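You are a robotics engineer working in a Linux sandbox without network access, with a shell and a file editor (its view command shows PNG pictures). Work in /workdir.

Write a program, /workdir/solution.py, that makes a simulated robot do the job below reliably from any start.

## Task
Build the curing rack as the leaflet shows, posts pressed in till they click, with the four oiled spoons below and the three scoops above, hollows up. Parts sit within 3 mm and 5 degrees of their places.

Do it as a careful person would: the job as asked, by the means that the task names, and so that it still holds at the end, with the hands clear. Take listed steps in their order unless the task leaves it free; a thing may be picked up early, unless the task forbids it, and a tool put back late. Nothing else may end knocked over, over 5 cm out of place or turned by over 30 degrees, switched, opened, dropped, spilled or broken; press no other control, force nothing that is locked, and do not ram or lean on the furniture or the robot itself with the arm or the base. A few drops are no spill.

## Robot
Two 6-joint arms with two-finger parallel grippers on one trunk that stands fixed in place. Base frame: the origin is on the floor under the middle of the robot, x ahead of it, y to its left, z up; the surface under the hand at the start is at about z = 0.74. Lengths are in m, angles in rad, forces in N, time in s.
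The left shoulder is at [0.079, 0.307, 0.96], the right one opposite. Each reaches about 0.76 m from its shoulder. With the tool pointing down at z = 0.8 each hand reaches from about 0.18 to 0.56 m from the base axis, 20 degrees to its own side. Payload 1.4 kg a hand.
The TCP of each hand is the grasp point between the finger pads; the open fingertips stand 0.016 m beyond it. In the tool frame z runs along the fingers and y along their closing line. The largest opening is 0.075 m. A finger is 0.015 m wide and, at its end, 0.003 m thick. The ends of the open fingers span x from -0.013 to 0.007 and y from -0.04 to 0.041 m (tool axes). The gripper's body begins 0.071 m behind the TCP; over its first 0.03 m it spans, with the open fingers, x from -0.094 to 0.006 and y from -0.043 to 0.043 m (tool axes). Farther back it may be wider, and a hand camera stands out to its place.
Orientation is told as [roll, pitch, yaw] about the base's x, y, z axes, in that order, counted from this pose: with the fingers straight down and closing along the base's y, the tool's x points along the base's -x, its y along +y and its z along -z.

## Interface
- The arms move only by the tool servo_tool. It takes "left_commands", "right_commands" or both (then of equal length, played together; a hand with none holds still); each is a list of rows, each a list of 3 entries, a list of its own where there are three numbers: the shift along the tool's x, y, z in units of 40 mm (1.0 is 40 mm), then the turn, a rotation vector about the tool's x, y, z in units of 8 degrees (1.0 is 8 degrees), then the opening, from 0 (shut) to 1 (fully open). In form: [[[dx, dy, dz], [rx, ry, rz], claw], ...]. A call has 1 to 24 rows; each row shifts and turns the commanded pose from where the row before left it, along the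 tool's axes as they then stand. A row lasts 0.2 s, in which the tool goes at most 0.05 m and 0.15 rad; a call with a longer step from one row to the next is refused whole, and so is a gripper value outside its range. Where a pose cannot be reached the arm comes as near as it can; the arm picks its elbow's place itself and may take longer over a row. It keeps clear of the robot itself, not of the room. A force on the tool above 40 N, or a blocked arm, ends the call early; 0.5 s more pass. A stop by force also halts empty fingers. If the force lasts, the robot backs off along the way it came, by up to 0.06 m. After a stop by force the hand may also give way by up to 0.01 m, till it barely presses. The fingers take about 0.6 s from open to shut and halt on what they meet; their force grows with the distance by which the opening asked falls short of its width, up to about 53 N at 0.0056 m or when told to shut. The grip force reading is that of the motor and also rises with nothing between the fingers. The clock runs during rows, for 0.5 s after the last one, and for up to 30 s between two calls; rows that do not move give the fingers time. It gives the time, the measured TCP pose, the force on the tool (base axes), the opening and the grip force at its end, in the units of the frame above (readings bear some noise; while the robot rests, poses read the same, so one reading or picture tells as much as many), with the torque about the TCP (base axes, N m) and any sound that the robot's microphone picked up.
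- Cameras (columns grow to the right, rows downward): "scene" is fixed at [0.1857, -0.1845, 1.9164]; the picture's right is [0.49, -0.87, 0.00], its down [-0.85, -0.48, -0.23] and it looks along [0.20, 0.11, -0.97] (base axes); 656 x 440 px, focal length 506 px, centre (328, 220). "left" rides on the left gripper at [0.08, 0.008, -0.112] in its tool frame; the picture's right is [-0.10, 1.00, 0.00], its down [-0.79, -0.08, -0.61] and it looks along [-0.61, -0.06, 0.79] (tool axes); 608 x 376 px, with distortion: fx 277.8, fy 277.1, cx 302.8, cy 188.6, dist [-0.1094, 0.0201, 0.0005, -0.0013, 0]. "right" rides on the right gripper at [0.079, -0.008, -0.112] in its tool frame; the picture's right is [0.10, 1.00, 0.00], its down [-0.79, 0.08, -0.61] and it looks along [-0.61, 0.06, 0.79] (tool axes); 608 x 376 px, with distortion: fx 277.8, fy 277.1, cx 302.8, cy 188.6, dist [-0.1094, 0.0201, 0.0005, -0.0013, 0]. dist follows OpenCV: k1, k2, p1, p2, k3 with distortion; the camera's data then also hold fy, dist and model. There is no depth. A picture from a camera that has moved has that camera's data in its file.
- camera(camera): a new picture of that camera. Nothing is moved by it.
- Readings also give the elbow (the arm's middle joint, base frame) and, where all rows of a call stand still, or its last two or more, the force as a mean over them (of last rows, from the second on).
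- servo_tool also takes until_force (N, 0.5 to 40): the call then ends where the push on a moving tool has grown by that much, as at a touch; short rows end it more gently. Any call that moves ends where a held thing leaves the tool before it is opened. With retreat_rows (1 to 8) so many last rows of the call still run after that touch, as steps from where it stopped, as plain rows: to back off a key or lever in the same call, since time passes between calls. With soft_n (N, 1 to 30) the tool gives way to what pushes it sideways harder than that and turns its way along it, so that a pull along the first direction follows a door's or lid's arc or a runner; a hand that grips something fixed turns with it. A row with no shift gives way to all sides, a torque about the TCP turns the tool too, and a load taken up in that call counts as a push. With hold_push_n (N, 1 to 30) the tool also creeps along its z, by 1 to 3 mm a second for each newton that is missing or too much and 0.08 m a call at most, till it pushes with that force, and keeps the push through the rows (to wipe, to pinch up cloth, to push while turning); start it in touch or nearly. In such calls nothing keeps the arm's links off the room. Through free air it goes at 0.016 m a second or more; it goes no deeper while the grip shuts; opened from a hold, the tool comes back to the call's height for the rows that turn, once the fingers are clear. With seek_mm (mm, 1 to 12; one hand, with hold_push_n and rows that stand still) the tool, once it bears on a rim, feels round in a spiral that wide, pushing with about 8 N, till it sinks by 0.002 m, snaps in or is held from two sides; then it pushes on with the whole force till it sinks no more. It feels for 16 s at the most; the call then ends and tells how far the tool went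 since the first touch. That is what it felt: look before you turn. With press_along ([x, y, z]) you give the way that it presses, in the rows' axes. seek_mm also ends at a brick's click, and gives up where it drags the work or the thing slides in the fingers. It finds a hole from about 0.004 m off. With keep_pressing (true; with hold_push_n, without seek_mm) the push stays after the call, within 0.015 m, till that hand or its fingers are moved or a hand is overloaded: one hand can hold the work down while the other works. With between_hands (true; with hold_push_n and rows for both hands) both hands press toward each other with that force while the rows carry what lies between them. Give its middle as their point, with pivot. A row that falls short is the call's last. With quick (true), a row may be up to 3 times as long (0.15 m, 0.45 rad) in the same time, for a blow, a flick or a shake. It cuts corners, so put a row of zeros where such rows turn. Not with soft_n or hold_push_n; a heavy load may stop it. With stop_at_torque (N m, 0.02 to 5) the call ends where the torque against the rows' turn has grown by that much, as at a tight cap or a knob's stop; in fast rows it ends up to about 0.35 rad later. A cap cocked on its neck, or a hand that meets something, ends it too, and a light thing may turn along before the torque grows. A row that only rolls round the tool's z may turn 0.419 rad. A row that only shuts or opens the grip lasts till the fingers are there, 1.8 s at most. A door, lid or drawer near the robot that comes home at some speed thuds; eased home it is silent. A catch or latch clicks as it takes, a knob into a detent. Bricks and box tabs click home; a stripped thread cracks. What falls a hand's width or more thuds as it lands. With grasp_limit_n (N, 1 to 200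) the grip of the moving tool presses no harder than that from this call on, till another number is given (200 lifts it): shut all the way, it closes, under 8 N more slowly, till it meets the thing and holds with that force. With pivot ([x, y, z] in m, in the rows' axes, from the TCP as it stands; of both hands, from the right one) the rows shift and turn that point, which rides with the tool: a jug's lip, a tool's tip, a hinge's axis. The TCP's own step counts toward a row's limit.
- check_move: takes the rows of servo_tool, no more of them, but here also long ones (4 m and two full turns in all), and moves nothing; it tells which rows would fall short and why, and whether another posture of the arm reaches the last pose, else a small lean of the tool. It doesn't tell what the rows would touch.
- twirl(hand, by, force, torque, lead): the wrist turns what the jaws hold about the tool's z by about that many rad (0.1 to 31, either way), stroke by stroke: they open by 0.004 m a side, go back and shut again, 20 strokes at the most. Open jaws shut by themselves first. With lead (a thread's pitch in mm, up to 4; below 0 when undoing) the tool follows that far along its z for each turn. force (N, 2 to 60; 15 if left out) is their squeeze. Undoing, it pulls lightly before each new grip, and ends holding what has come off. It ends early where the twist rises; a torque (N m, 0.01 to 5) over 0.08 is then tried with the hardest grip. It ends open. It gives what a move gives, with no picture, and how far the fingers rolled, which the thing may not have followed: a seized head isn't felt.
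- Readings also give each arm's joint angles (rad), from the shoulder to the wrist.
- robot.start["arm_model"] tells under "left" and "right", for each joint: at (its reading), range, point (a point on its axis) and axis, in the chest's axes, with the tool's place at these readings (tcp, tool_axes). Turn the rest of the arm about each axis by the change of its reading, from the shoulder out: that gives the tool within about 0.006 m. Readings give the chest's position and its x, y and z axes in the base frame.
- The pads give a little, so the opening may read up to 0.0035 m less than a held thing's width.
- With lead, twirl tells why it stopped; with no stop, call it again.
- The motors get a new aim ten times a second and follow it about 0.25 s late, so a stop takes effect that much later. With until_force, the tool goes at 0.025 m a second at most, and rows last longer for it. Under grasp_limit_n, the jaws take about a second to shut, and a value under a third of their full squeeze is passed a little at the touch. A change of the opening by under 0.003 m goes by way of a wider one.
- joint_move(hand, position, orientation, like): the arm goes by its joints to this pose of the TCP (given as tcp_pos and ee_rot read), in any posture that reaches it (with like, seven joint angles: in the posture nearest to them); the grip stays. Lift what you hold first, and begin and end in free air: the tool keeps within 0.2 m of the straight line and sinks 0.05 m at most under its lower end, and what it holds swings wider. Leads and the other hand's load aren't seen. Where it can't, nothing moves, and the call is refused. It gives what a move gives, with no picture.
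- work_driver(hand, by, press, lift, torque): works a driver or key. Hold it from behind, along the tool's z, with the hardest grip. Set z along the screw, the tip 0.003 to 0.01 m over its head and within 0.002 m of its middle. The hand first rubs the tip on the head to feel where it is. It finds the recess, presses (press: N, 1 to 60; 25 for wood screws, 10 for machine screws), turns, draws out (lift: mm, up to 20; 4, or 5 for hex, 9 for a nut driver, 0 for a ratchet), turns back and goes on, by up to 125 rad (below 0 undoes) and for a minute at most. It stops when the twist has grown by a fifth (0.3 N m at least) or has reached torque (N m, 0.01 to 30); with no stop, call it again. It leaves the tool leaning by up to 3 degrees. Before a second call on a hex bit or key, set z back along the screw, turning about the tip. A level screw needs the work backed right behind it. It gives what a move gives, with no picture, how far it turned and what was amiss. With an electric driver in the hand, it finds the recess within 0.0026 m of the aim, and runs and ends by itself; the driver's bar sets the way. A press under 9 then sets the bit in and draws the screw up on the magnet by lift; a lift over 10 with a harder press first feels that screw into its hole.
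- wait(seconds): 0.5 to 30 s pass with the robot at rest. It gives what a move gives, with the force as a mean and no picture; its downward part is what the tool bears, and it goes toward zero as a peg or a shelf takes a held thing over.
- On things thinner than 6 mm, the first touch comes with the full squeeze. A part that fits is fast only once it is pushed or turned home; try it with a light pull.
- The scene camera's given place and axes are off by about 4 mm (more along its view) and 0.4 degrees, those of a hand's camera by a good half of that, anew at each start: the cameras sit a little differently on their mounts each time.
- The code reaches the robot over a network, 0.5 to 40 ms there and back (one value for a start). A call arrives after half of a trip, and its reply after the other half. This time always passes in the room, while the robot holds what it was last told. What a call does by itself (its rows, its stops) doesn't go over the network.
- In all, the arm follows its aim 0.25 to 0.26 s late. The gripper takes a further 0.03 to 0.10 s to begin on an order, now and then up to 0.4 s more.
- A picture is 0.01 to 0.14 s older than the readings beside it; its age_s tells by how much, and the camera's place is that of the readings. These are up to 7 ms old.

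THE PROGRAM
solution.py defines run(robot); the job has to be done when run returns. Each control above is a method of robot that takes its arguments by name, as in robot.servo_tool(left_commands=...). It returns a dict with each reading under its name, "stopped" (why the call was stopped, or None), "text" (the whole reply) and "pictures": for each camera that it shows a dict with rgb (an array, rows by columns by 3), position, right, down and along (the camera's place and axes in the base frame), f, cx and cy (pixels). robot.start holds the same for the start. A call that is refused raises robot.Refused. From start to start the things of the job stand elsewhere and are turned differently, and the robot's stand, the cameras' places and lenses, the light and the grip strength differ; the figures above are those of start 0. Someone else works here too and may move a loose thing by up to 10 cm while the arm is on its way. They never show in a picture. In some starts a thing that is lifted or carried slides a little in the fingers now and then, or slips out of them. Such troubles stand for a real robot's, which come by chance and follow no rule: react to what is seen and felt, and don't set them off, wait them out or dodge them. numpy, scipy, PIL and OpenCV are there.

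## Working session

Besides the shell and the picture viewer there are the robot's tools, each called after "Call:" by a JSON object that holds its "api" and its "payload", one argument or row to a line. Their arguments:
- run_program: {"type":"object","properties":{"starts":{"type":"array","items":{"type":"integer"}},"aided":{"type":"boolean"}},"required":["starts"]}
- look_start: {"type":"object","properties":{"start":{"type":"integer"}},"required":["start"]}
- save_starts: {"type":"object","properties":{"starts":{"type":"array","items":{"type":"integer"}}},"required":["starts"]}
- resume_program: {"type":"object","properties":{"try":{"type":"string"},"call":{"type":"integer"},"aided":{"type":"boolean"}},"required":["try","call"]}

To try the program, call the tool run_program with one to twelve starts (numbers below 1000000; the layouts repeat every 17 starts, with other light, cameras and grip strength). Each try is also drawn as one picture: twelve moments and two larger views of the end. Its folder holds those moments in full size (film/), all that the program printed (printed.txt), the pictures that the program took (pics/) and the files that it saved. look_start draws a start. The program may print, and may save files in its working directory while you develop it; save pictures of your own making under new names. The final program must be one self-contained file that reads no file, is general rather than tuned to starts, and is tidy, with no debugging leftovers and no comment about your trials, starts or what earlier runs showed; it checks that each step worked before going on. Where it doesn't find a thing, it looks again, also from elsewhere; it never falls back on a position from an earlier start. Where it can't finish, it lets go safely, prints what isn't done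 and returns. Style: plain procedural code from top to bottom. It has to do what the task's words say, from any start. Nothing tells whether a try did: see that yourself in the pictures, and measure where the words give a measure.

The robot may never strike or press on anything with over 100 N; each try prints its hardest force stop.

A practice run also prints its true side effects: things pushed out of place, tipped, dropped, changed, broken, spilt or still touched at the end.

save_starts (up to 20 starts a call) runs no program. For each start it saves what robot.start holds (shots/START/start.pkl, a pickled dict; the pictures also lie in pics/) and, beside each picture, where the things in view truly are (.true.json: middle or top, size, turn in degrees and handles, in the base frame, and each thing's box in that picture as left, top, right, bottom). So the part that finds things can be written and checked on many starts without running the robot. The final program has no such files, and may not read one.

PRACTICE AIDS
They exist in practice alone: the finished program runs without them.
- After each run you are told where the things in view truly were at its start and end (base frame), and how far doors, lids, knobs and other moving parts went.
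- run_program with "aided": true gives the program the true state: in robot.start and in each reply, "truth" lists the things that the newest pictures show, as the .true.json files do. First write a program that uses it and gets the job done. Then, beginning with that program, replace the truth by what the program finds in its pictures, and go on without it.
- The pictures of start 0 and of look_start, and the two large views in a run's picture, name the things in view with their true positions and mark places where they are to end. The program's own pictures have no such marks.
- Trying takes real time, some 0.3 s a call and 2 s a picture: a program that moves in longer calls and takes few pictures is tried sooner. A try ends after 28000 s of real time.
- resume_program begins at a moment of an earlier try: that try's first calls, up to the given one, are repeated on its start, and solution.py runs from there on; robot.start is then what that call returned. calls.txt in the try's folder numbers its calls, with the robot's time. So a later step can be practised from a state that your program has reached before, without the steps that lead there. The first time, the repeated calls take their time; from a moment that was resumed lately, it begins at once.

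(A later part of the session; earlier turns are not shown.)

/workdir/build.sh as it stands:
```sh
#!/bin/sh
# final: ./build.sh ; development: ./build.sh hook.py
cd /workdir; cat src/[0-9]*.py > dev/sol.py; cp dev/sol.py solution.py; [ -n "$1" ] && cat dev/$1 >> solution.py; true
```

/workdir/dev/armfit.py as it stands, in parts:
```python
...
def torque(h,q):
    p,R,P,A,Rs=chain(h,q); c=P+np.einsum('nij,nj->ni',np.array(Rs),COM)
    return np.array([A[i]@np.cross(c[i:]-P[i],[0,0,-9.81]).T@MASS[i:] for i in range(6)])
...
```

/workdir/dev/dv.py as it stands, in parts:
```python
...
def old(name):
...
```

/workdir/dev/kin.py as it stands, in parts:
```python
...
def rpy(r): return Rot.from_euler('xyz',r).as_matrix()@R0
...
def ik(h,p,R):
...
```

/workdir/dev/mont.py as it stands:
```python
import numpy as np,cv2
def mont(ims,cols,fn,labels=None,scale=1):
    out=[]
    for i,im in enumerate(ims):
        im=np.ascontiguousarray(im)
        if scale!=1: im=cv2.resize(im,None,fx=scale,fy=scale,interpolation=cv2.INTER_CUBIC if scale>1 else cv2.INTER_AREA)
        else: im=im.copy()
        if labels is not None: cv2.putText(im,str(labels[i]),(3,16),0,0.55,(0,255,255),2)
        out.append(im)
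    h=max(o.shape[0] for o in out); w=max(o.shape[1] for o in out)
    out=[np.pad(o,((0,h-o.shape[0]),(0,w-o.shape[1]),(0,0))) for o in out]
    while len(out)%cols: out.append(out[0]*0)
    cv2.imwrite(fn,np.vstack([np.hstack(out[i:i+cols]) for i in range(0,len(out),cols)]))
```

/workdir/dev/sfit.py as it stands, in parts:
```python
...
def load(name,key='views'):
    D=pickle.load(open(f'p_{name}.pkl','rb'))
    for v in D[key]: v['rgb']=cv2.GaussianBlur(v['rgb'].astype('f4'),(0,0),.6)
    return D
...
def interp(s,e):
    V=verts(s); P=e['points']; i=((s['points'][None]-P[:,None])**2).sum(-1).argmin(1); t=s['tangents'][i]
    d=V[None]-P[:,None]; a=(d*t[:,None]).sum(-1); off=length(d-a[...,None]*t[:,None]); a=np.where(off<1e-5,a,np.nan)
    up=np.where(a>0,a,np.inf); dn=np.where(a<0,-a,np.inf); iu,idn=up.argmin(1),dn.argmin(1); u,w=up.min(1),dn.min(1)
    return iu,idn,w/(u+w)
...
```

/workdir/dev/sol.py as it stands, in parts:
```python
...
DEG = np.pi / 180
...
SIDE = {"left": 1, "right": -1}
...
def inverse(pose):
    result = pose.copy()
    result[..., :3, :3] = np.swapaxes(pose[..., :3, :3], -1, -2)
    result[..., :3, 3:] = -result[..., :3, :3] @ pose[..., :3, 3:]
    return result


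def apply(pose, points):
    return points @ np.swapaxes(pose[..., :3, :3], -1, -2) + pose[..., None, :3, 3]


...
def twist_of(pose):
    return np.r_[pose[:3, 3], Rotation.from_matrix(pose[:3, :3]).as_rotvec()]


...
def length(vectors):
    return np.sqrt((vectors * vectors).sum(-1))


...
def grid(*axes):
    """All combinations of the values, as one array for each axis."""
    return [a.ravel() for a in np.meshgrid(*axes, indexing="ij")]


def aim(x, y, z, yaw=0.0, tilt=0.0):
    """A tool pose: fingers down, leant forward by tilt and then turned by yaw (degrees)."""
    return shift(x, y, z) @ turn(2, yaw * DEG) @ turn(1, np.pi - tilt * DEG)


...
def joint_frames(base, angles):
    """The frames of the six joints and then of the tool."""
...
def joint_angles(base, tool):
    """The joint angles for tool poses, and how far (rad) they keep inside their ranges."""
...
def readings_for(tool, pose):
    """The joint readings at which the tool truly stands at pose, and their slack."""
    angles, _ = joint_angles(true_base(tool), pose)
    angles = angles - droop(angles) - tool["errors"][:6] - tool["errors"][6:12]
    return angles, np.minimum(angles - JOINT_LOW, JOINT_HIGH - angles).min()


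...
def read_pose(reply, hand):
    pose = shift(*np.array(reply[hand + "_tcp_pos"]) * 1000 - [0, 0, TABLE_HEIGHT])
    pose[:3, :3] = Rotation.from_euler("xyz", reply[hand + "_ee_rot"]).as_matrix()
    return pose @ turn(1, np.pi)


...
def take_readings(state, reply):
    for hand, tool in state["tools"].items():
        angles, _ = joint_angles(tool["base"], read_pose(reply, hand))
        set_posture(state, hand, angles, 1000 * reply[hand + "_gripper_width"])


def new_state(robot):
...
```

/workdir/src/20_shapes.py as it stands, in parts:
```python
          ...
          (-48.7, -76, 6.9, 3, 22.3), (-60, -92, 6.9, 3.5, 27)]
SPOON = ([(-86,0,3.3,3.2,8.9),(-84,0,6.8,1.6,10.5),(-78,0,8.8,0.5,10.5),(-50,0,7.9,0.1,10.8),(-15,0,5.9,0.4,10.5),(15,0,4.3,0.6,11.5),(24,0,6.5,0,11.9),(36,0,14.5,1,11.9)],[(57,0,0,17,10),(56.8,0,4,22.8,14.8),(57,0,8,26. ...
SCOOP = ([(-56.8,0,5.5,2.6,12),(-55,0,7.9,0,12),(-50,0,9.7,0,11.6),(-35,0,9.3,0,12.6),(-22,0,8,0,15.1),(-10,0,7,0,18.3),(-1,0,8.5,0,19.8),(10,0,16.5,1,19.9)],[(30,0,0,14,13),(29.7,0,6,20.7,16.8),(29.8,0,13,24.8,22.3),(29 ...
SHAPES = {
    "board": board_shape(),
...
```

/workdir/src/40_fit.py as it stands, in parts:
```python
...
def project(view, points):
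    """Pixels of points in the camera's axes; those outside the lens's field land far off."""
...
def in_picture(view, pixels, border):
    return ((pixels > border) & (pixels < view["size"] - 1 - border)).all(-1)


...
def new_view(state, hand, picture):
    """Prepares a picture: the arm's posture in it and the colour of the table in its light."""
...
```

View /workdir/v/a.png

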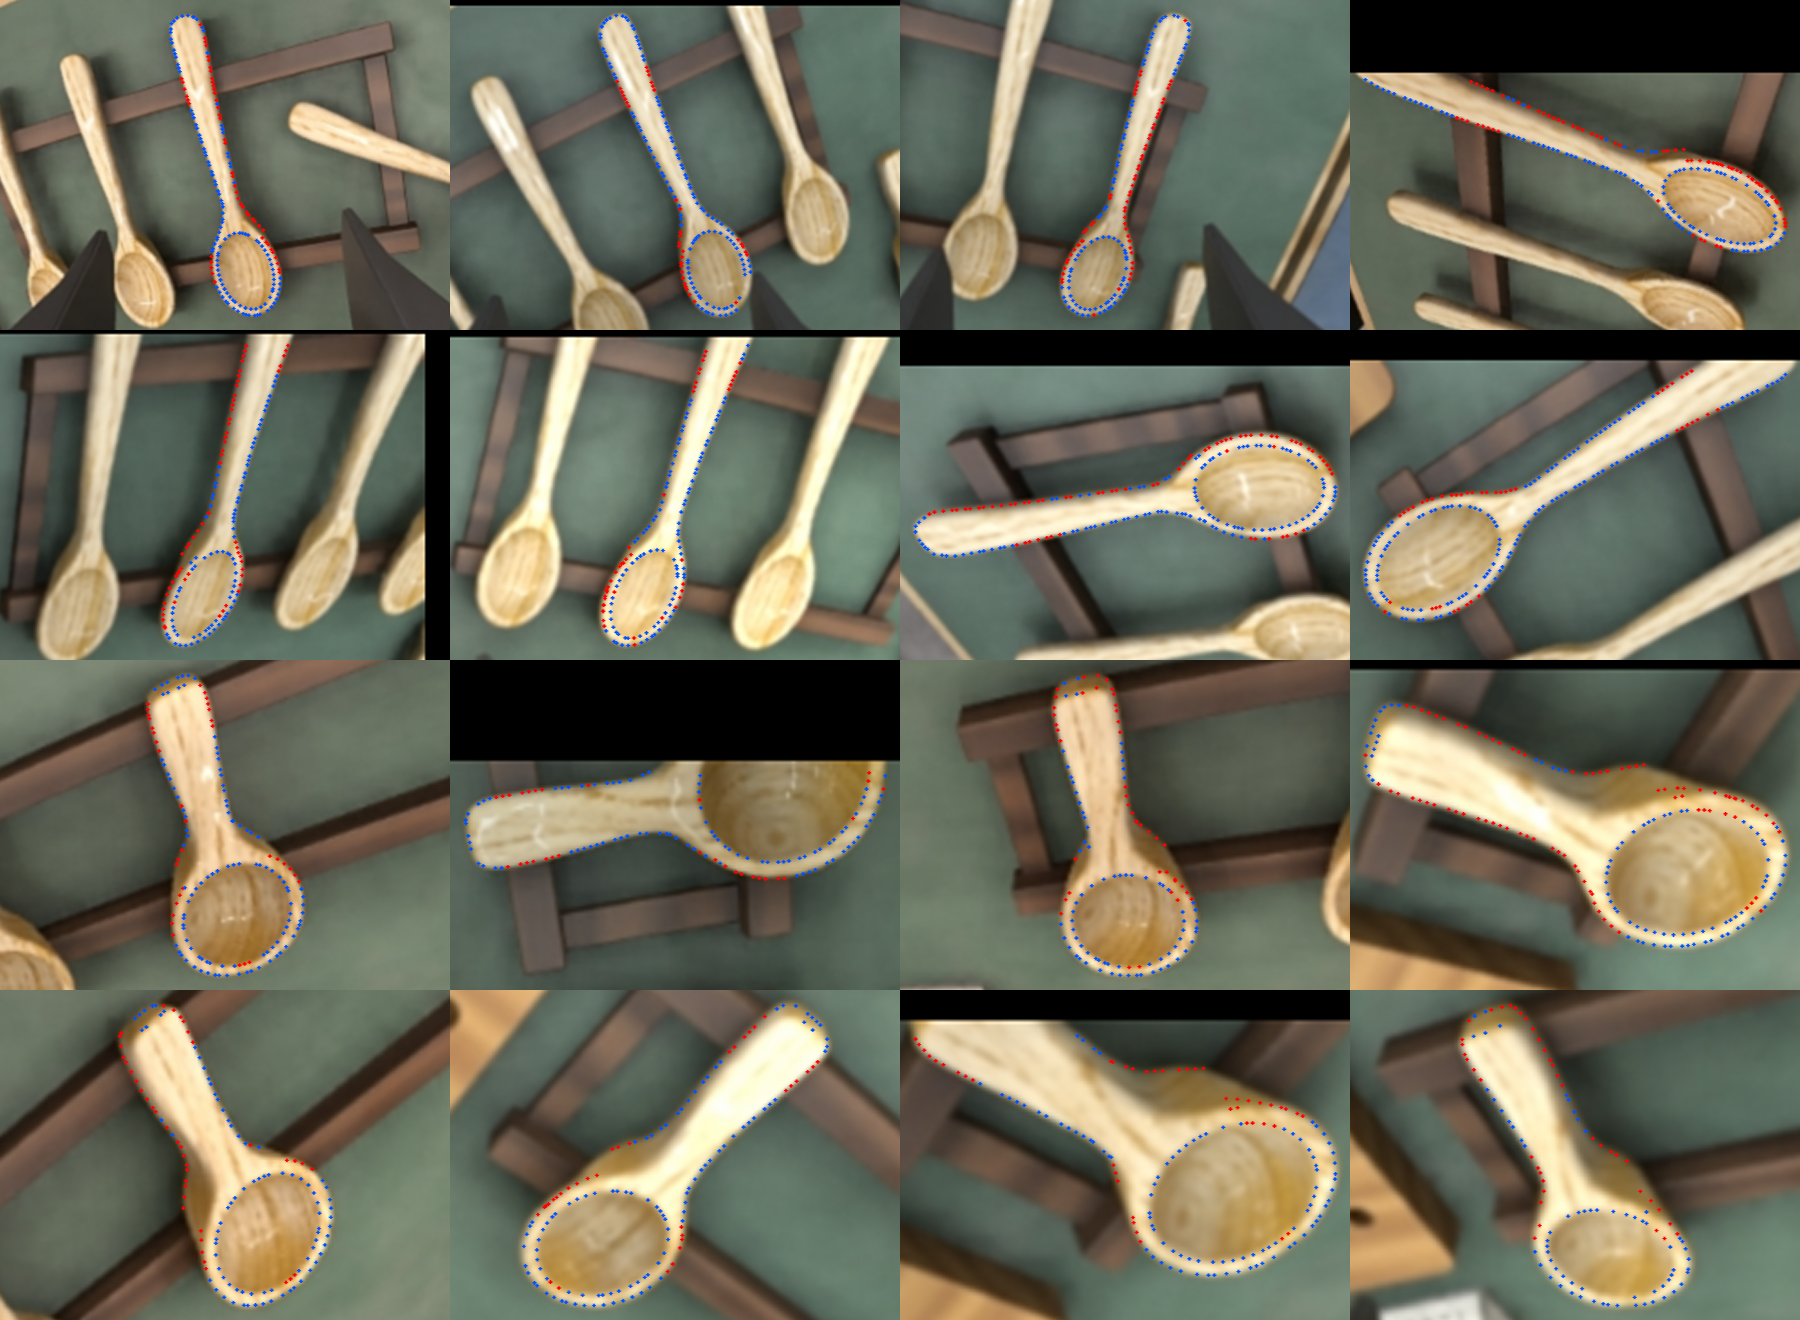

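```bash
cd /workdir; python - <<'E'
s=open('src/20_shapes.py').read()
a=s.index("SPOON = ("); b=s.index("SHAPES = {")
s=s[:a]+'''SPOON = ([(-86, 0.1, 3, 3.3, 9.1), (-84, 0.1, 6.4, 1.5, 10.4), (-78, -0.1, 8.9, 0.4, 10.2),
          (-50, -1.1, 7.7, 0.4, 10), (-15, -0.7, 6, 1, 9.4), (15, 0.5, 4.3, 1, 11.3),
          (24, 0.8, 7.2, 0.4, 11.9), (36, 1, 14.9, 1.5, 11.9)],
         [(57, 0, 0, 17, 9.9), (56.8, 0, 4, 22.8, 14.7), (57.1, 0.1, 8, 26.5, 18.6), (56.9, 0.3, 12, 28.8, 20.5)],
         (56.5, 0.45, 12, 24.7, 16.6), 0.56)
SCOOP = ([(-56.8, -0.2, 5.6, 2.3, 11.7), (-55, -0.4, 7.6, 0.4, 12.1), (-50, -0.6, 9.5, 0.1, 12),
          (-35, -0.8, 9.2, 0.1, 12.2), (-22, -0.7, 7.9, 0.1, 14.2), (-10, -0.4, 6.7, 0.1, 18.1),
          (-1, -0.2, 8.4, 0.1, 19.8), (10, 0.1, 17.2, 1, 19.9)],
         [(30, 0, 0, 14, 12.5), (29.6, 0, 6, 20.8, 17), (29.9, 0, 13, 24.8, 21.8), (29.9, 0.2, 20, 27.1, 24.7)],
         (29.7, 0.1, 20, 22.7, 20.1), 0.46)
'''+s[b:]
open('src/20_shapes.py','w').write(s)
E
cat src/[0-9]*.py > dev/sol.py; cd dev; cat > t7.py <<'E'
from dv import *
import kin,armfit
for n in ['005_start1','005_start18','005_start3','005_start10']:
    M=pickle.load(open(f'../runs/{n}/moves.pkl','rb'))
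    for h in SIDE:
        m=[x for x in M if x[0]==h][1:45]
        qc=np.array([kin.ik(h,x[1],x[2]) for x in m]); qr=np.array([kin.ik(h,np.array(x[3][h+'_tcp_pos']),kin.rpy(x[3][h+'_ee_rot'])) for x in m]); tau=np.array([armfit.torque(h,q) for q in qc])
        e=(qr-qc)[1:]/DEG; dq=np.diff(qc,axis=0)/DEG; out=[]
        for j in range(6):
            k=abs(dq[:,j])>1.5; A=np.c_[np.ones(len(e)),np.sign(dq[:,j]),np.clip(dq[:,j]/20,-1,1)][k]; c=np.linalg.lstsq(A,e[k,j],rcond=None)[0]; out.append(f'{c[0]:5.2f} {c[1]:5.2f} {c[2]:5.2f} ±{np.std(e[k,j]-A@c):.2f}')
        print(h[0],' | '.join(out))
        if n=='005_start3' and h=='left':
            for j in(1,2,3,5): print(j,[(round(a),round(b,2)) for a,b in sorted(zip(dq[:,j].tolist(),e[:,j].tolist()))][::2])
E
python t7.py; tail -5 ../runs/003_start1/calls.txt | cut -c1-300; cut -c1-160 ../runs/003_start1/printed.txt | tail -32
```

```text
l  0.00  0.07 -0.15 ±0.14 |  0.08 -0.16 -0.05 ±0.19 | -0.17  0.15 -0.31 ±0.32 |  0.24 -0.37 -0.01 ±0.25 |  0.05 -0.46 -0.19 ±0.17 | -0.02 -0.54 -0.18 ±0.17
r -0.04 -0.06 -0.06 ±0.14 |  0.01 -0.11 -0.19 ±0.23 |  0.19  0.10 -0.39 ±0.35 | -0.19 -0.19 -0.41 ±0.28 |  0.00 -0.40 -0.24 ±0.16 | -0.09 -0.58 -0.07 ±0.16
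l -0.03 -0.06  0.02 ±0.20 | -0.03 -0.07 -0.32 ±0.32 |  0.06  0.14 -0.50 ±0.50 |  0.03 -0.56  0.21 ±0.33 | -0.04 -0.49 -0.18 ±0.15 | -0.11 -0.53 -0.17 ±0.22
r -0.02 -0.15 -0.00 ±0.20 | -0.09 -0.18  0.11 ±0.24 |  0.25 -0.02 -0.12 ±0.31 | -0.03 -0.55  0.11 ±0.28 |  0.00 -0.55 -0.02 ±0.11 | -0.01 -0.77  0.14 ±0.26
l -0.01 -0.04  0.06 ±0.14 |  0.04 -0.34  0.26 ±0.22 | -0.05  0.00 -0.09 ±0.26 |  0.08 -0.27 -0.18 ±0.24 |  0.01 -0.43 -0.07 ±0.19 | -0.02 -0.49 -0.11 ±0.18
1 [(-22, -0.23), (-14, 0.38), (-14, 0.05), (-10, 0.31), (-8, 0.26), (-6, 0.62), (-3, 0.01), (-3, 0.69), (-2, 0.28), (-1, 0.27), (0, -0.01), (0, 0.09), (0, -0.32), (1, -0.28), (3, -0.09), (4, 0.03), (6, -0.22), (10, -0.35), (12, -0.16), (12, -0.26), (14, 0.04), (20, 0.14)]
2 [(-26, 0.12), (-19, 0.16), (-14, 0.01), (-13, -0.46), (-12, 0.23), (-10, 0.28), (-6, -0.58), (-6, 0.07), (-4, 0.08), (-2, -0.16), (-1, 0.39), (0, -0.44), (2, -0.19), (3, 0.26), (5, -0.14), (8, -0.14), (11, -0.44), (11, -0.51), (14, -0.4), (15, -0.43), (17, 0.26), (21, 0.26)]
3 [(-39, 0.13), (-28, 0.85), (-22, 0.41), (-20, 0.97), (-14, 0.44), (-12, 0.91), (-10, -0.15), (-9, 0.33), (-6, 0.34), (-3, 0.37), (-2, 0.12), (1, -0.08), (4, -0.42), (5, -0.14), (6, -0.44), (7, -0.4), (9, -0.2), (12, -0.46), (14, -0.47), (20, -0.25), (21, -0.49), (46, -0.05)]
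5 [(-66, 0.76), (-51, 0.4), (-32, 0.47), (-24, 1.13), (-20, 0.61), (-19, 0.69), (-18, 0.6), (-16, 0.6), (-14, 0.48), (-10, 0.34), (-8, 0.4), (-7, 0.57), (-4, 0.47), (2, -0.86), (8, -0.58), (13, -0.86), (17, -0.53), (19, -0.22), (27, -0.58), (33, -0.57), (42, -0.71), (68, -0.65)]
r -0.02 -0.04  0.06 ±0.22 | -0.05 -0.21 -0.15 ±0.21 |  0.10 -0.10 -0.10 ±0.27 |  0.05 -0.43 -0.13 ±0.29 | -0.04 -0.40 -0.16 ±0.15 | -0.13 -0.56 -0.03 ±0.24
l  0.02 -0.11  0.10 ±0.11 | -0.12 -0.25  0.03 ±0.14 |  0.20 -0.20  0.08 ±0.21 | -0.08 -0.43  0.05 ±0.20 |  0.11 -0.31 -0.22 ±0.14 |  0.09 -0.46 -0.06 ±0.15
r -0.01 -0.04  0.03 ±0.12 |  0.12 -0.20 -0.01 ±0.22 | -0.16 -0.08  0.08 ±0.39 |  0.20 -0.36 -0.12 ±0.26 |  0.06 -0.39 -0.24 ±0.13 |  0.03 -0.38 -0.19 ±0.17
60 43.4 s servo_tool
61 44.1 s servo_tool
62 44.1 s camera
63 44.1 s check_move
64 45.1 s wait
[0, -1, 0] (0, 0, 0) 24.0 [0.3807, -0.2167, 0.9604] [0.007, 0.002, 0.015] [3.9, 0.4, 3.0] [0.223, 0.396, 0.0, 1.428, 1.318, 1.564, 0.208] [] 0.71
[0, -1, 0] (0, 0, 0) 24.7 [0.3807, -0.2172, 0.9603] [0.007, 0.002, 0.014] [3.5, 0.8, 1.9] [0.222, 0.396, 0.0, 1.428, 1.318, 1.564, 0.208] [] 0.72
[0, -1, 0] (0, 0, 0) 25.4 [0.381, -0.2181, 0.9602] [0.007, 0.002, 0.011] [5.4, 0.4, 2.6] [0.218, 0.396, 0.0, 1.428, 1.318, 1.564, 0.208] [] 0.66
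[0, -1, 0] (0, 0, 0) 26.1 [0.3808, -0.2191, 0.9604] [0.007, 0.002, 0.009] [6.4, 1.7, 2.2] [0.216, 0.396, 0.0, 1.429, 1.318, 1.564, 0.208] [] 0.56
[0, -1, 0] (0, 0, 0) 26.9 [0.3805, -0.2199, 0.9599] [0.007, 0.004, 0.007] [5.2, 2.1, 2.0] [0.213, 0.394, 0.0, 1.431, 1.318, 1.564, 0.208] [] 0.66
[0, -1, 0] (0, 0, 0) 27.6 [0.3809, -0.2206, 0.9599] [0.007, 0.004, 0.004] [-2.0, -0.6, -3.5] [0.211, 0.396, 0.0, 1.429, 1.318, 1.564, 0.208] [] 0.71
[0, -1, 0] (0, 0, 0) 28.3 [0.3813, -0.2221, 0.96] [0.007, 0.003, 0.0] [-1.7, 0.7, -2.1] [0.208, 0.396, 0.0, 1.429, 1.318, 1.564, 0.206] [] 1.22
[0, -1, 0] (0, 0, 0) 29.0 [0.3814, -0.2221, 0.96] [0.007, 0.003, 0.0] [-1.4, 0.4, -1.7] [0.208, 0.396, 0.0, 1.429, 1.318, 1.564, 0.206] [] 0.7
[0, -1, 0] (0, 0, 0) 29.7 [0.3815, -0.2234, 0.96] [0.007, 0.003, 0.0] [6.0, 2.1, 1.0] [0.202, 0.394, 0.0, 1.429, 1.318, 1.564, 0.204] [] 0.69
[0, 0, 1] (0, 0, 0) 30.4 [0.381, -0.224, 0.9588] [0.007, 0.005, 0.0] [6.3, 2.0, 1.5] [0.202, 0.394, 0.0, 1.435, 1.316, 1.564, 0.202] [] 0.6
[0, 0, 1] (0, 0, 0) 31.1 [0.3809, -0.2238, 0.9583] [0.007, 0.005, 0.0] [7.4, 1.6, 2.1] [0.202, 0.394, 0.0, 1.438, 1.312, 1.564, 0.202] [] 0.64
[0, 0, 1] (0, 0, 0) 31.9 [0.3804, -0.2243, 0.9564] [0.007, 0.007, 0.0] [8.1, 2.6, 1.8] [0.202, 0.394, 0.0, 1.447, 1.307, 1.564, 0.202] [] 0.72
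[0, 0, 1] (0, 0, 0) 32.7 [0.3809, -0.2244, 0.9562] [0.007, 0.005, 0.0] [5.2, 2.7, 2.0] [0.201, 0.394, 0.0, 1.447, 1.306, 1.564, 0.201] [] 0.6
[0, 0, 1] (0, 0, 0) 33.4 [0.3809, -0.2243, 0.9557] [0.007, 0.003, 0.0] [5.8, 2.4, 1.8] [0.201, 0.394, 0.0, 1.449, 1.302, 1.564, 0.201] [] 1.14
[0, 0, 1] (0, 0, 0) 34.1 [0.3815, -0.2243, 0.9545] [0.007, 0.002, 0.0] [4.0, 0.6, 1.8] [0.201, 0.394, 0.0, 1.452, 1.297, 1.564, 0.201] [] 0.6
[0, 0, 1] (0, 0, 0) 34.8 [0.381, -0.2243, 0.9534] [0.007, 0.004, 0.002] [6.7, 2.6, 2.6] [0.202, 0.394, 0.0, 1.457, 1.293, 1.564, 0.201] [] 0.54
[0, 0, 1] (0, 0, 0) 35.5 [0.3806, -0.2243, 0.9527] [0.007, 0.005, 0.002] [1.6, 0.6, 0.0] [0.202, 0.394, 0.0, 1.461, 1.292, 1.564, 0.201] [] 0.54
[0, 0, -1] (0, 0, 0) 36.2 [0.3808, -0.2242, 0.9528] [0.007, 0.003, 0.002] [5.3, 0.4, 1.6] [0.202, 0.393, 0.0, 1.461, 1.29, 1.564, 0.201] [] 0.63
[0, 0, -1] (0, 0, 0) 36.9 [0.3818, -0.2241, 0.9536] [0.007, 0.0, 0.002] [-2.3, 0.3, -2.6] [0.201, 0.394, 0.0, 1.456, 1.29, 1.564, 0.201] [] 0.58
[0, 0, -1] (0, 0, 0) 37.6 [0.3817, -0.2239, 0.9538] [0.007, 0.0, 0.002] [0.3, 0.0, -2.6] [0.202, 0.393, 0.0, 1.456, 1.292, 1.564, 0.201] [] 0.54
[0, 0, -1] (0, 0, 0) 38.4 [0.3822, -0.2242, 0.9544] [0.007, -0.002, 0.0] [0.4, 0.3, -2.9] [0.201, 0.393, 0.0, 1.454, 1.292, 1.564, 0.201] [] 0.56
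[0, 0, -1] (0, 0, 0) 39.1 [0.3822, -0.2242, 0.9545] [0.007, -0.002, 0.0] [0.6, 0.8, -3.1] [0.201, 0.393, 0.0, 1.454, 1.292, 1.564, 0.201] [] 1.19
[0, 0, -1] (0, 0, 0) 39.8 [0.3825, -0.2243, 0.9558] [0.009, -0.003, 0.0] [-0.7, 0.1, -2.1] [0.201, 0.393, 0.0, 1.449, 1.295, 1.564, 0.201] [] 0.53
[0, 0, -1] (0, 0, 0) 40.5 [0.3825, -0.2239, 0.9569] [0.009, -0.003, 0.002] [-0.2, -0.1, -3.8] [0.202, 0.393, 0.0, 1.443, 1.3, 1.564, 0.201] [] 0.61
[0, 0, -1] (0, 0, 0) 41.2 [0.3836, -0.2241, 0.959] [0.009, -0.007, 0.0] [-2.2, 0.6, -2.6] [0.201, 0.393, 0.0, 1.436, 1.304, 1.564, 0.201] [] 0.59
[0, 0, -1] (0, 0, 0) 41.9 [0.3837, -0.2237, 0.9596] [0.009, -0.007, 0.002] [-2.4, -0.1, -2.9] [0.202, 0.393, 0.0, 1.433, 1.307, 1.564, 0.201] [] 0.65
[0, 0, -1] (0, 0, 0) 42.6 [0.3832, -0.224, 0.9599] [0.008, -0.005, 0.0] [4.9, 0.5, -0.8] [0.201, 0.391, 0.0, 1.433, 1.309, 1.564, 0.201] [] 0.69
[0, 0, -1] (0, 0, 0) 43.4 [0.3829, -0.2235, 0.9613] [0.008, -0.005, 0.002] [-1.8, -0.3, -3.5] [0.202, 0.393, 0.0, 1.428, 1.316, 1.564, 0.201] [] 0.66
[0, 0, -1] (0, 0, 0) 44.1 [0.3835, -0.224, 0.9629] [0.009, -0.007, 0.0] [-4.0, -0.5, -3.6] [0.201, 0.393, 0.0, 1.419, 1.321, 1.564, 0.201] [] 0.68
1.5984985828399658 taken dict_keys(['stopped', 'text', 'taken', 'truth', 'pictures']) dict_keys(['right'])
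{'stopped': None, 'text': 'right hand would fall short: row 1 (row 1: joint 4 at its end (1 is at the shoulder); short by 0.321 m and 0.0 rad; no clear posture 
{'stopped': None, 'text': 'time: 45.1\nleft_tcp_pos: [0.2908, 0.4094, 0.9599]\nleft_ee_rot: [0.002, 0.005, 0.009]\nleft_wrist_force: [-0.7, 0.3, -0.3]\nleft_mea
```

```bash
cd /workdir/dev; cat > t7.py <<'E'
from dv import *
L,C,state,T=old('005_start1'); take_readings(state,C[0]['read']); v=new_view(state,'left',C[0]['pic']); del L,C
X,Y=grid(np.arange(200,790,30),np.arange(-720,830,30)); G=np.c_[X,Y,X*0+15.]
want=np.where((Y>-660)&(Y<760)&(X<750),1,.5)*np.where((abs(Y-70)<270)&(X>310)&(X<600),1.3,1)
cands=[]
for h,s in SIDE.items():
    tool=state['tools'][h]
    x,y,z,yaw,tilt=grid([240,280,320,360,400,440,480],np.arange(0,570,70)*s+40,[180,220,270],np.arange(-120,121,30),[-20,-10,0,15])
    P=aim(x,y,z,yaw,tilt); q,sl=joint_angles(tool['base'],P); pts=apply(P,np.array([[95,0,-112],[-95,70,-60],[-95,-70,-60],[-44,0,-240]]))
    ok=(sl>.12)&(pts[...,0].max(1)<560)&(pts[...,0].min(1)>150)&((z>260)|((pts[...,1].min(1)>-400)&(pts[...,1].max(1)<520)))&(abs(q[:,5])<1.7)
    for i in np.flatnonzero(ok):
        cam=P[i]@tool['mount']; px=project(v,apply(inverse(cam),G)); d=G-cam[:3,3]; r=length(d); c=-d[:,2]/r
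        u,w=px[:,0]-303,px[:,1]; hid=(w>265)&(abs(u)<200)|(w>140)&(abs(u)>62)&(abs(u)<75+(w-140)*.95)
        cands.append((h,(x[i],y[i],z[i],yaw[i],tilt[i]),in_picture(v,px,8)*~hid*c**3*np.minimum(1,(330/r)**1.5),q[i]))
print(len(cands)); W=np.array([c[2] for c in cands]); pick=[]
def best(pick,h):
    tot=sum((W[i] for i in pick),0*X); s=(want*(1-np.exp(-(tot+W)/.55))).sum(1)
    for i in pick:
        if cands[i][0]==h: s-=np.array([12*np.exp(-length((c[3]-cands[i][3])*[1,1,1,1,1,1])**2/.5) for c in cands])
    s[[c[0]!=h for c in cands]]=-1; return s.argmax()
for k in range(8):
    for h in SIDE: pick.append(best(pick,h))
for r in range(2):
    for k in range(16): pick[k]=best(pick[:k]+pick[k+1:],cands[pick[k]][0])
for h in SIDE: print(h,sorted([tuple(map(int,cands[i][1])) for i in pick if cands[i][0]==h],key=lambda a:a[1]*SIDE[h]))
tot=W[pick].sum(0).reshape(20,-1)[::-1,::-1]; n=(W[pick]>.1).sum(0).reshape(20,-1)[::-1,::-1]
for a,b in zip(tot[::2],n[::2]): print(''.join(str(min(9,int(x*5))) for x in a),''.join(str(min(9,x)) for x in b))
E
python t7.py
```

```text
3161
left [(440, 40, 180, 60, -10), (400, 250, 270, -120, -20), (480, 250, 180, -90, -20), (440, 390, 270, 120, -20), (480, 390, 270, 0, 15), (280, 390, 220, 0, -10), (440, 460, 270, 60, 15), (320, 600, 270, -60, -20)]
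right [(400, -30, 220, -60, -20), (280, -170, 220, 0, -10), (440, -240, 270, 120, -20), (480, -240, 180, 90, -20), (440, -380, 270, -120, -20), (440, -450, 270, 0, 15), (440, -450, 270, -60, 15), (240, -520, 270, 60, -20)]
0001111122122223222112222333222322112222222222100101 0001222343233334332113333444333322112223333333211110
0112222233333335444255444344344454443353333333121111 0122343344333334333244454344344332222243333333122321
1112333434445558845776644466444477666475555544333321 1124444433333334423444544444333344333233334444344432
2223333465567779999997775556666555888986666666533222 1233333343333334344445554443334443333433333444433333
2234454534457979999999999956689999999999585566554332 1233443322223433444455555433246554434444233333333333
2223445245589559999999998999899999999999979999965432 1122333222234224443445543432245455444444434455433322
2344556598858999999997899999969999999999876368763332 2333333343323434443343454433224554433345333234432222
0445567799859999999999889999565568999999999538754433 1333333344324444454655445554122223334444444324322222
0045667788989999999999978697779999999999866676554430 1133333333433335544666544343323345444555433343222221
0005567674566799998779985236667999999999966655464400 0113333232222245554456653222222444444666643322232211
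```

```bash
cd /workdir/dev; sed -i 's/np.arange(0,570,70)\*s+40/np.arange(0,430,60)*s+40/; s/\[180,220,270\]/[190,230,280]/' t7.py; python t7.py; cd ../src; cat > 60_move.py <<'E'
# ---------------------------------------------------------------- moving the arms

FRICTION_LAG = np.array([0.08, 0.18, 0.12, 0.38, 0.42, 0.45]) * DEG
STILL = [[0.0, 0.0, 0.0], [0.0, 0.0, 0.0]]


def read_frame_pose(tool, angles):
    return joint_frames(tool["base"], angles)[-1]


def call(state, hand, rows, **options):
    """Sends rows to one arm and takes the readings; stops at the first call that is cut short."""
    tool = state["tools"][hand]
    for i in range(0, len(rows), 24):
        reply = state["robot"].servo_tool(**{hand + "_commands": rows[i:i + 24]}, **options)
        take_readings(state, reply)
        if reply["stopped"]:
            tool["command"] = read_pose(reply, hand)
            break
    state["reply"] = reply
    return reply


def drive(state, hand, postures, pace=35.0, claw=None, still=1, free=True, **options):
    """Moves an arm through joint readings, at most pace mm a row, leading it against its friction.

    In free air, whatever the arm lags beyond its friction is taken as an error of the command.
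    """
    tool = state["tools"][hand]
    commanded, _ = joint_angles(tool["base"], tool["command"])
    lead = commanded - tool["angles"]
    if free:
        lead = np.clip(lead, -FRICTION_LAG, FRICTION_LAG)
        commanded = tool["angles"] + lead
    path, last = [commanded], tool["angles"]
    for angles in postures:
        change = angles - last
        if free:
            lead = lead + (FRICTION_LAG * np.sign(change) - lead) * np.minimum(1, abs(change) / (0.4 * DEG))
        count = int(abs(change).max() / 0.02) + 1
        path += list(np.linspace(path[-1], angles + lead, count + 1)[1:])
        last = angles
    path = np.array(path)
    poses = read_frame_pose(tool, path)
    turns = Rotation.from_matrix((inverse(poses[:-1]) @ poses[1:])[:, :3, :3]).magnitude()
    effort = np.maximum(length(np.diff(poses[:, :3, 3], axis=0)) / pace, turns / min(0.135, pace / 200))
    effort = np.r_[0, np.cumsum(effort + 1e-9)]
    speeds = np.ones(int(effort[-1]) + (3 if effort[-1] > 1.5 else 1))
    if len(speeds) > 3:
        speeds[[0, 1, -2, -1]] = 0.3, 0.7, 0.7, 0.3
    marks = np.r_[0, np.cumsum(speeds)] / speeds.sum() * effort[-1]
    poses = read_frame_pose(tool, np.stack([np.interp(marks, effort, joint) for joint in path.T], -1))
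    if claw is not None:
        tool["claw"] = float(np.clip(claw / 75, 0, 1))
    steps = [twist_of(step) for step in inverse(poses[:-1]) @ poses[1:]]
    rows = [[list(s[:3] / 40), list(s[3:] / (8 * DEG)), tool["claw"]] for s in steps]
    tool["command"] = poses[-1]
    return call(state, hand, rows + [STILL + [tool["claw"]]] * still, **options)


def set_claw(state, hand, opening, still=2, **options):
    tool = state["tools"][hand]
    tool["claw"] = float(np.clip(opening / 75, 0, 1))
    return call(state, hand, [STILL + [tool["claw"]]] * still, **options)


def photograph(state, hand):
    return new_view(state, hand, state["robot"].camera(camera=hand)["pictures"][hand])


E
cat > ../dev/hook.py <<'E'


# ---- development only
import pickle as _pk, time as _tm, sys as _sys
_run = run
class _Rec:
    def __init__(s, r):
        s.r = r; s.start = r.start; s.Refused = r.Refused; s.f = open('log.pkl', 'wb'); s.put('start', {}, r.start)
    def put(s, name, kw, rep):
        rep = dict(rep); rep.pop('text', None) if name == 'camera' else None
        rep['pictures'] = {c: dict(p, rgb=cv2.imencode('.png', p['rgb'], [cv2.IMWRITE_PNG_COMPRESSION, 1])[1]) for c, p in rep.get('pictures', {}).items()}
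        _pk.dump((name, kw, rep), s.f); s.f.flush()
    def __getattr__(s, name):
        def f(**kw):
            rep = getattr(s.r, name)(**kw); s.put(name, kw, rep); return rep
        return f
def run(robot):
    cv2.setNumThreads(1)
    _run(_Rec(robot)); print('cpu', round(_tm.process_time()))
E
```

```text
3236
left [(440, 40, 190, 60, -20), (440, 40, 230, -30, 15), (480, 160, 230, -120, -20), (400, 340, 280, 120, -20), (440, 400, 280, 60, 15), (400, 460, 230, -30, 0), (360, 460, 280, 30, 15), (240, 460, 230, -30, -20)]
right [(360, 40, 230, -60, -20), (400, -260, 280, 120, -20), (480, -260, 190, 90, -20), (280, -320, 230, 0, -10), (480, -320, 280, 0, 15), (400, -380, 280, -120, -20), (400, -380, 280, -60, 15), (280, -380, 280, 30, 15)]
0011111111111112211221133212243333222223211221111111 0000000112222222211111233312344443333334321222111100
0011222212212223442222444424445555664445333322121111 0001122322222234453332334423556645643334333322222110
0012233333332355564366666536666688998687444432322221 0012234444332344565454344335555566654344333322332211
0012233545544677887898998669888666999999666554433311 0012444544433455555554564445555444455644444444444311
0022344545558999779979999844898999999999988763333220 0133344433334444445434545433454555667776544443344330
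0111246787788988999999999999999986999999977334332110 1222234443333433444443334465444543556656433223333220
1222344599999999999999889999999799999999998987443110 1233333354444453333444334445444344466655543444333221
2223445679799999998899999999977775899999999966542110 2233333334333444443344445443544443466655445433332221
1233456455677898888886999999524579999999868987522100 1233333222233354444443444434323345666554323444322211
1110334454455551666664448885555799999999875456422100 1111222221122232444443334333333466555444332234322211
```

```bash
cd /workdir/src; cat > 90_run.py <<'E'
SURVEY = {
    "left": [(440, 40, 190, 60, -20), (440, 40, 230, -30, 15), (480, 160, 230, -120, -20),
             (400, 460, 230, -30, 0), (240, 460, 230, -30, -20), (360, 460, 280, 30, 15),
             (440, 400, 280, 60, 15), (400, 340, 280, 120, -20)],
    "right": [(360, 40, 230, -60, -20), (480, -260, 190, 90, -20), (400, -260, 280, 120, -20),
              (280, -380, 280, 30, 15), (280, -320, 230, 0, -10), (480, -320, 280, 0, 15),
              (400, -380, 280, -60, 15), (400, -380, 280, -120, -20)]}
PARK = {hand: aim(260, 340 * side, 280, 10 * side, 10) for hand, side in SIDE.items()}


def run(robot):
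    state = new_state(robot)
    for hand in ("right", "left"):
        drive(state, hand, [readings_for(state["tools"][hand], PARK[hand])[0]], 45)
    for hand, poses in SURVEY.items():
        tool = state["tools"][hand]
        for pose in poses:
            drive(state, hand, [readings_for(tool, aim(*pose))[0]], 45)
            photograph(state, hand)
        drive(state, hand, [readings_for(tool, PARK[hand])[0]], 45)
    out = []
    for hand, side in SIDE.items():
        tool = state["tools"][hand]
        for pose in [aim(330, 200 * side, 220), aim(330, 200 * side, 190), aim(400, 100 * side, 190, 0, 30), aim(400, 100 * side, 180, 0, 30)]:
            for k in range(4):
                drive(state, hand, [readings_for(tool, pose)[0]], 30)
                out.append(length(tool["pose"][:3, 3] - pose[:3, 3]))
        drive(state, hand, [readings_for(tool, PARK[hand])[0]], 45)
    print(np.round(np.mean(np.reshape(out, (-1, 4)), 0), 1))
E
cd ..; ./build.sh hook.py; python -c "import solution"
```

```text
(no output)
```

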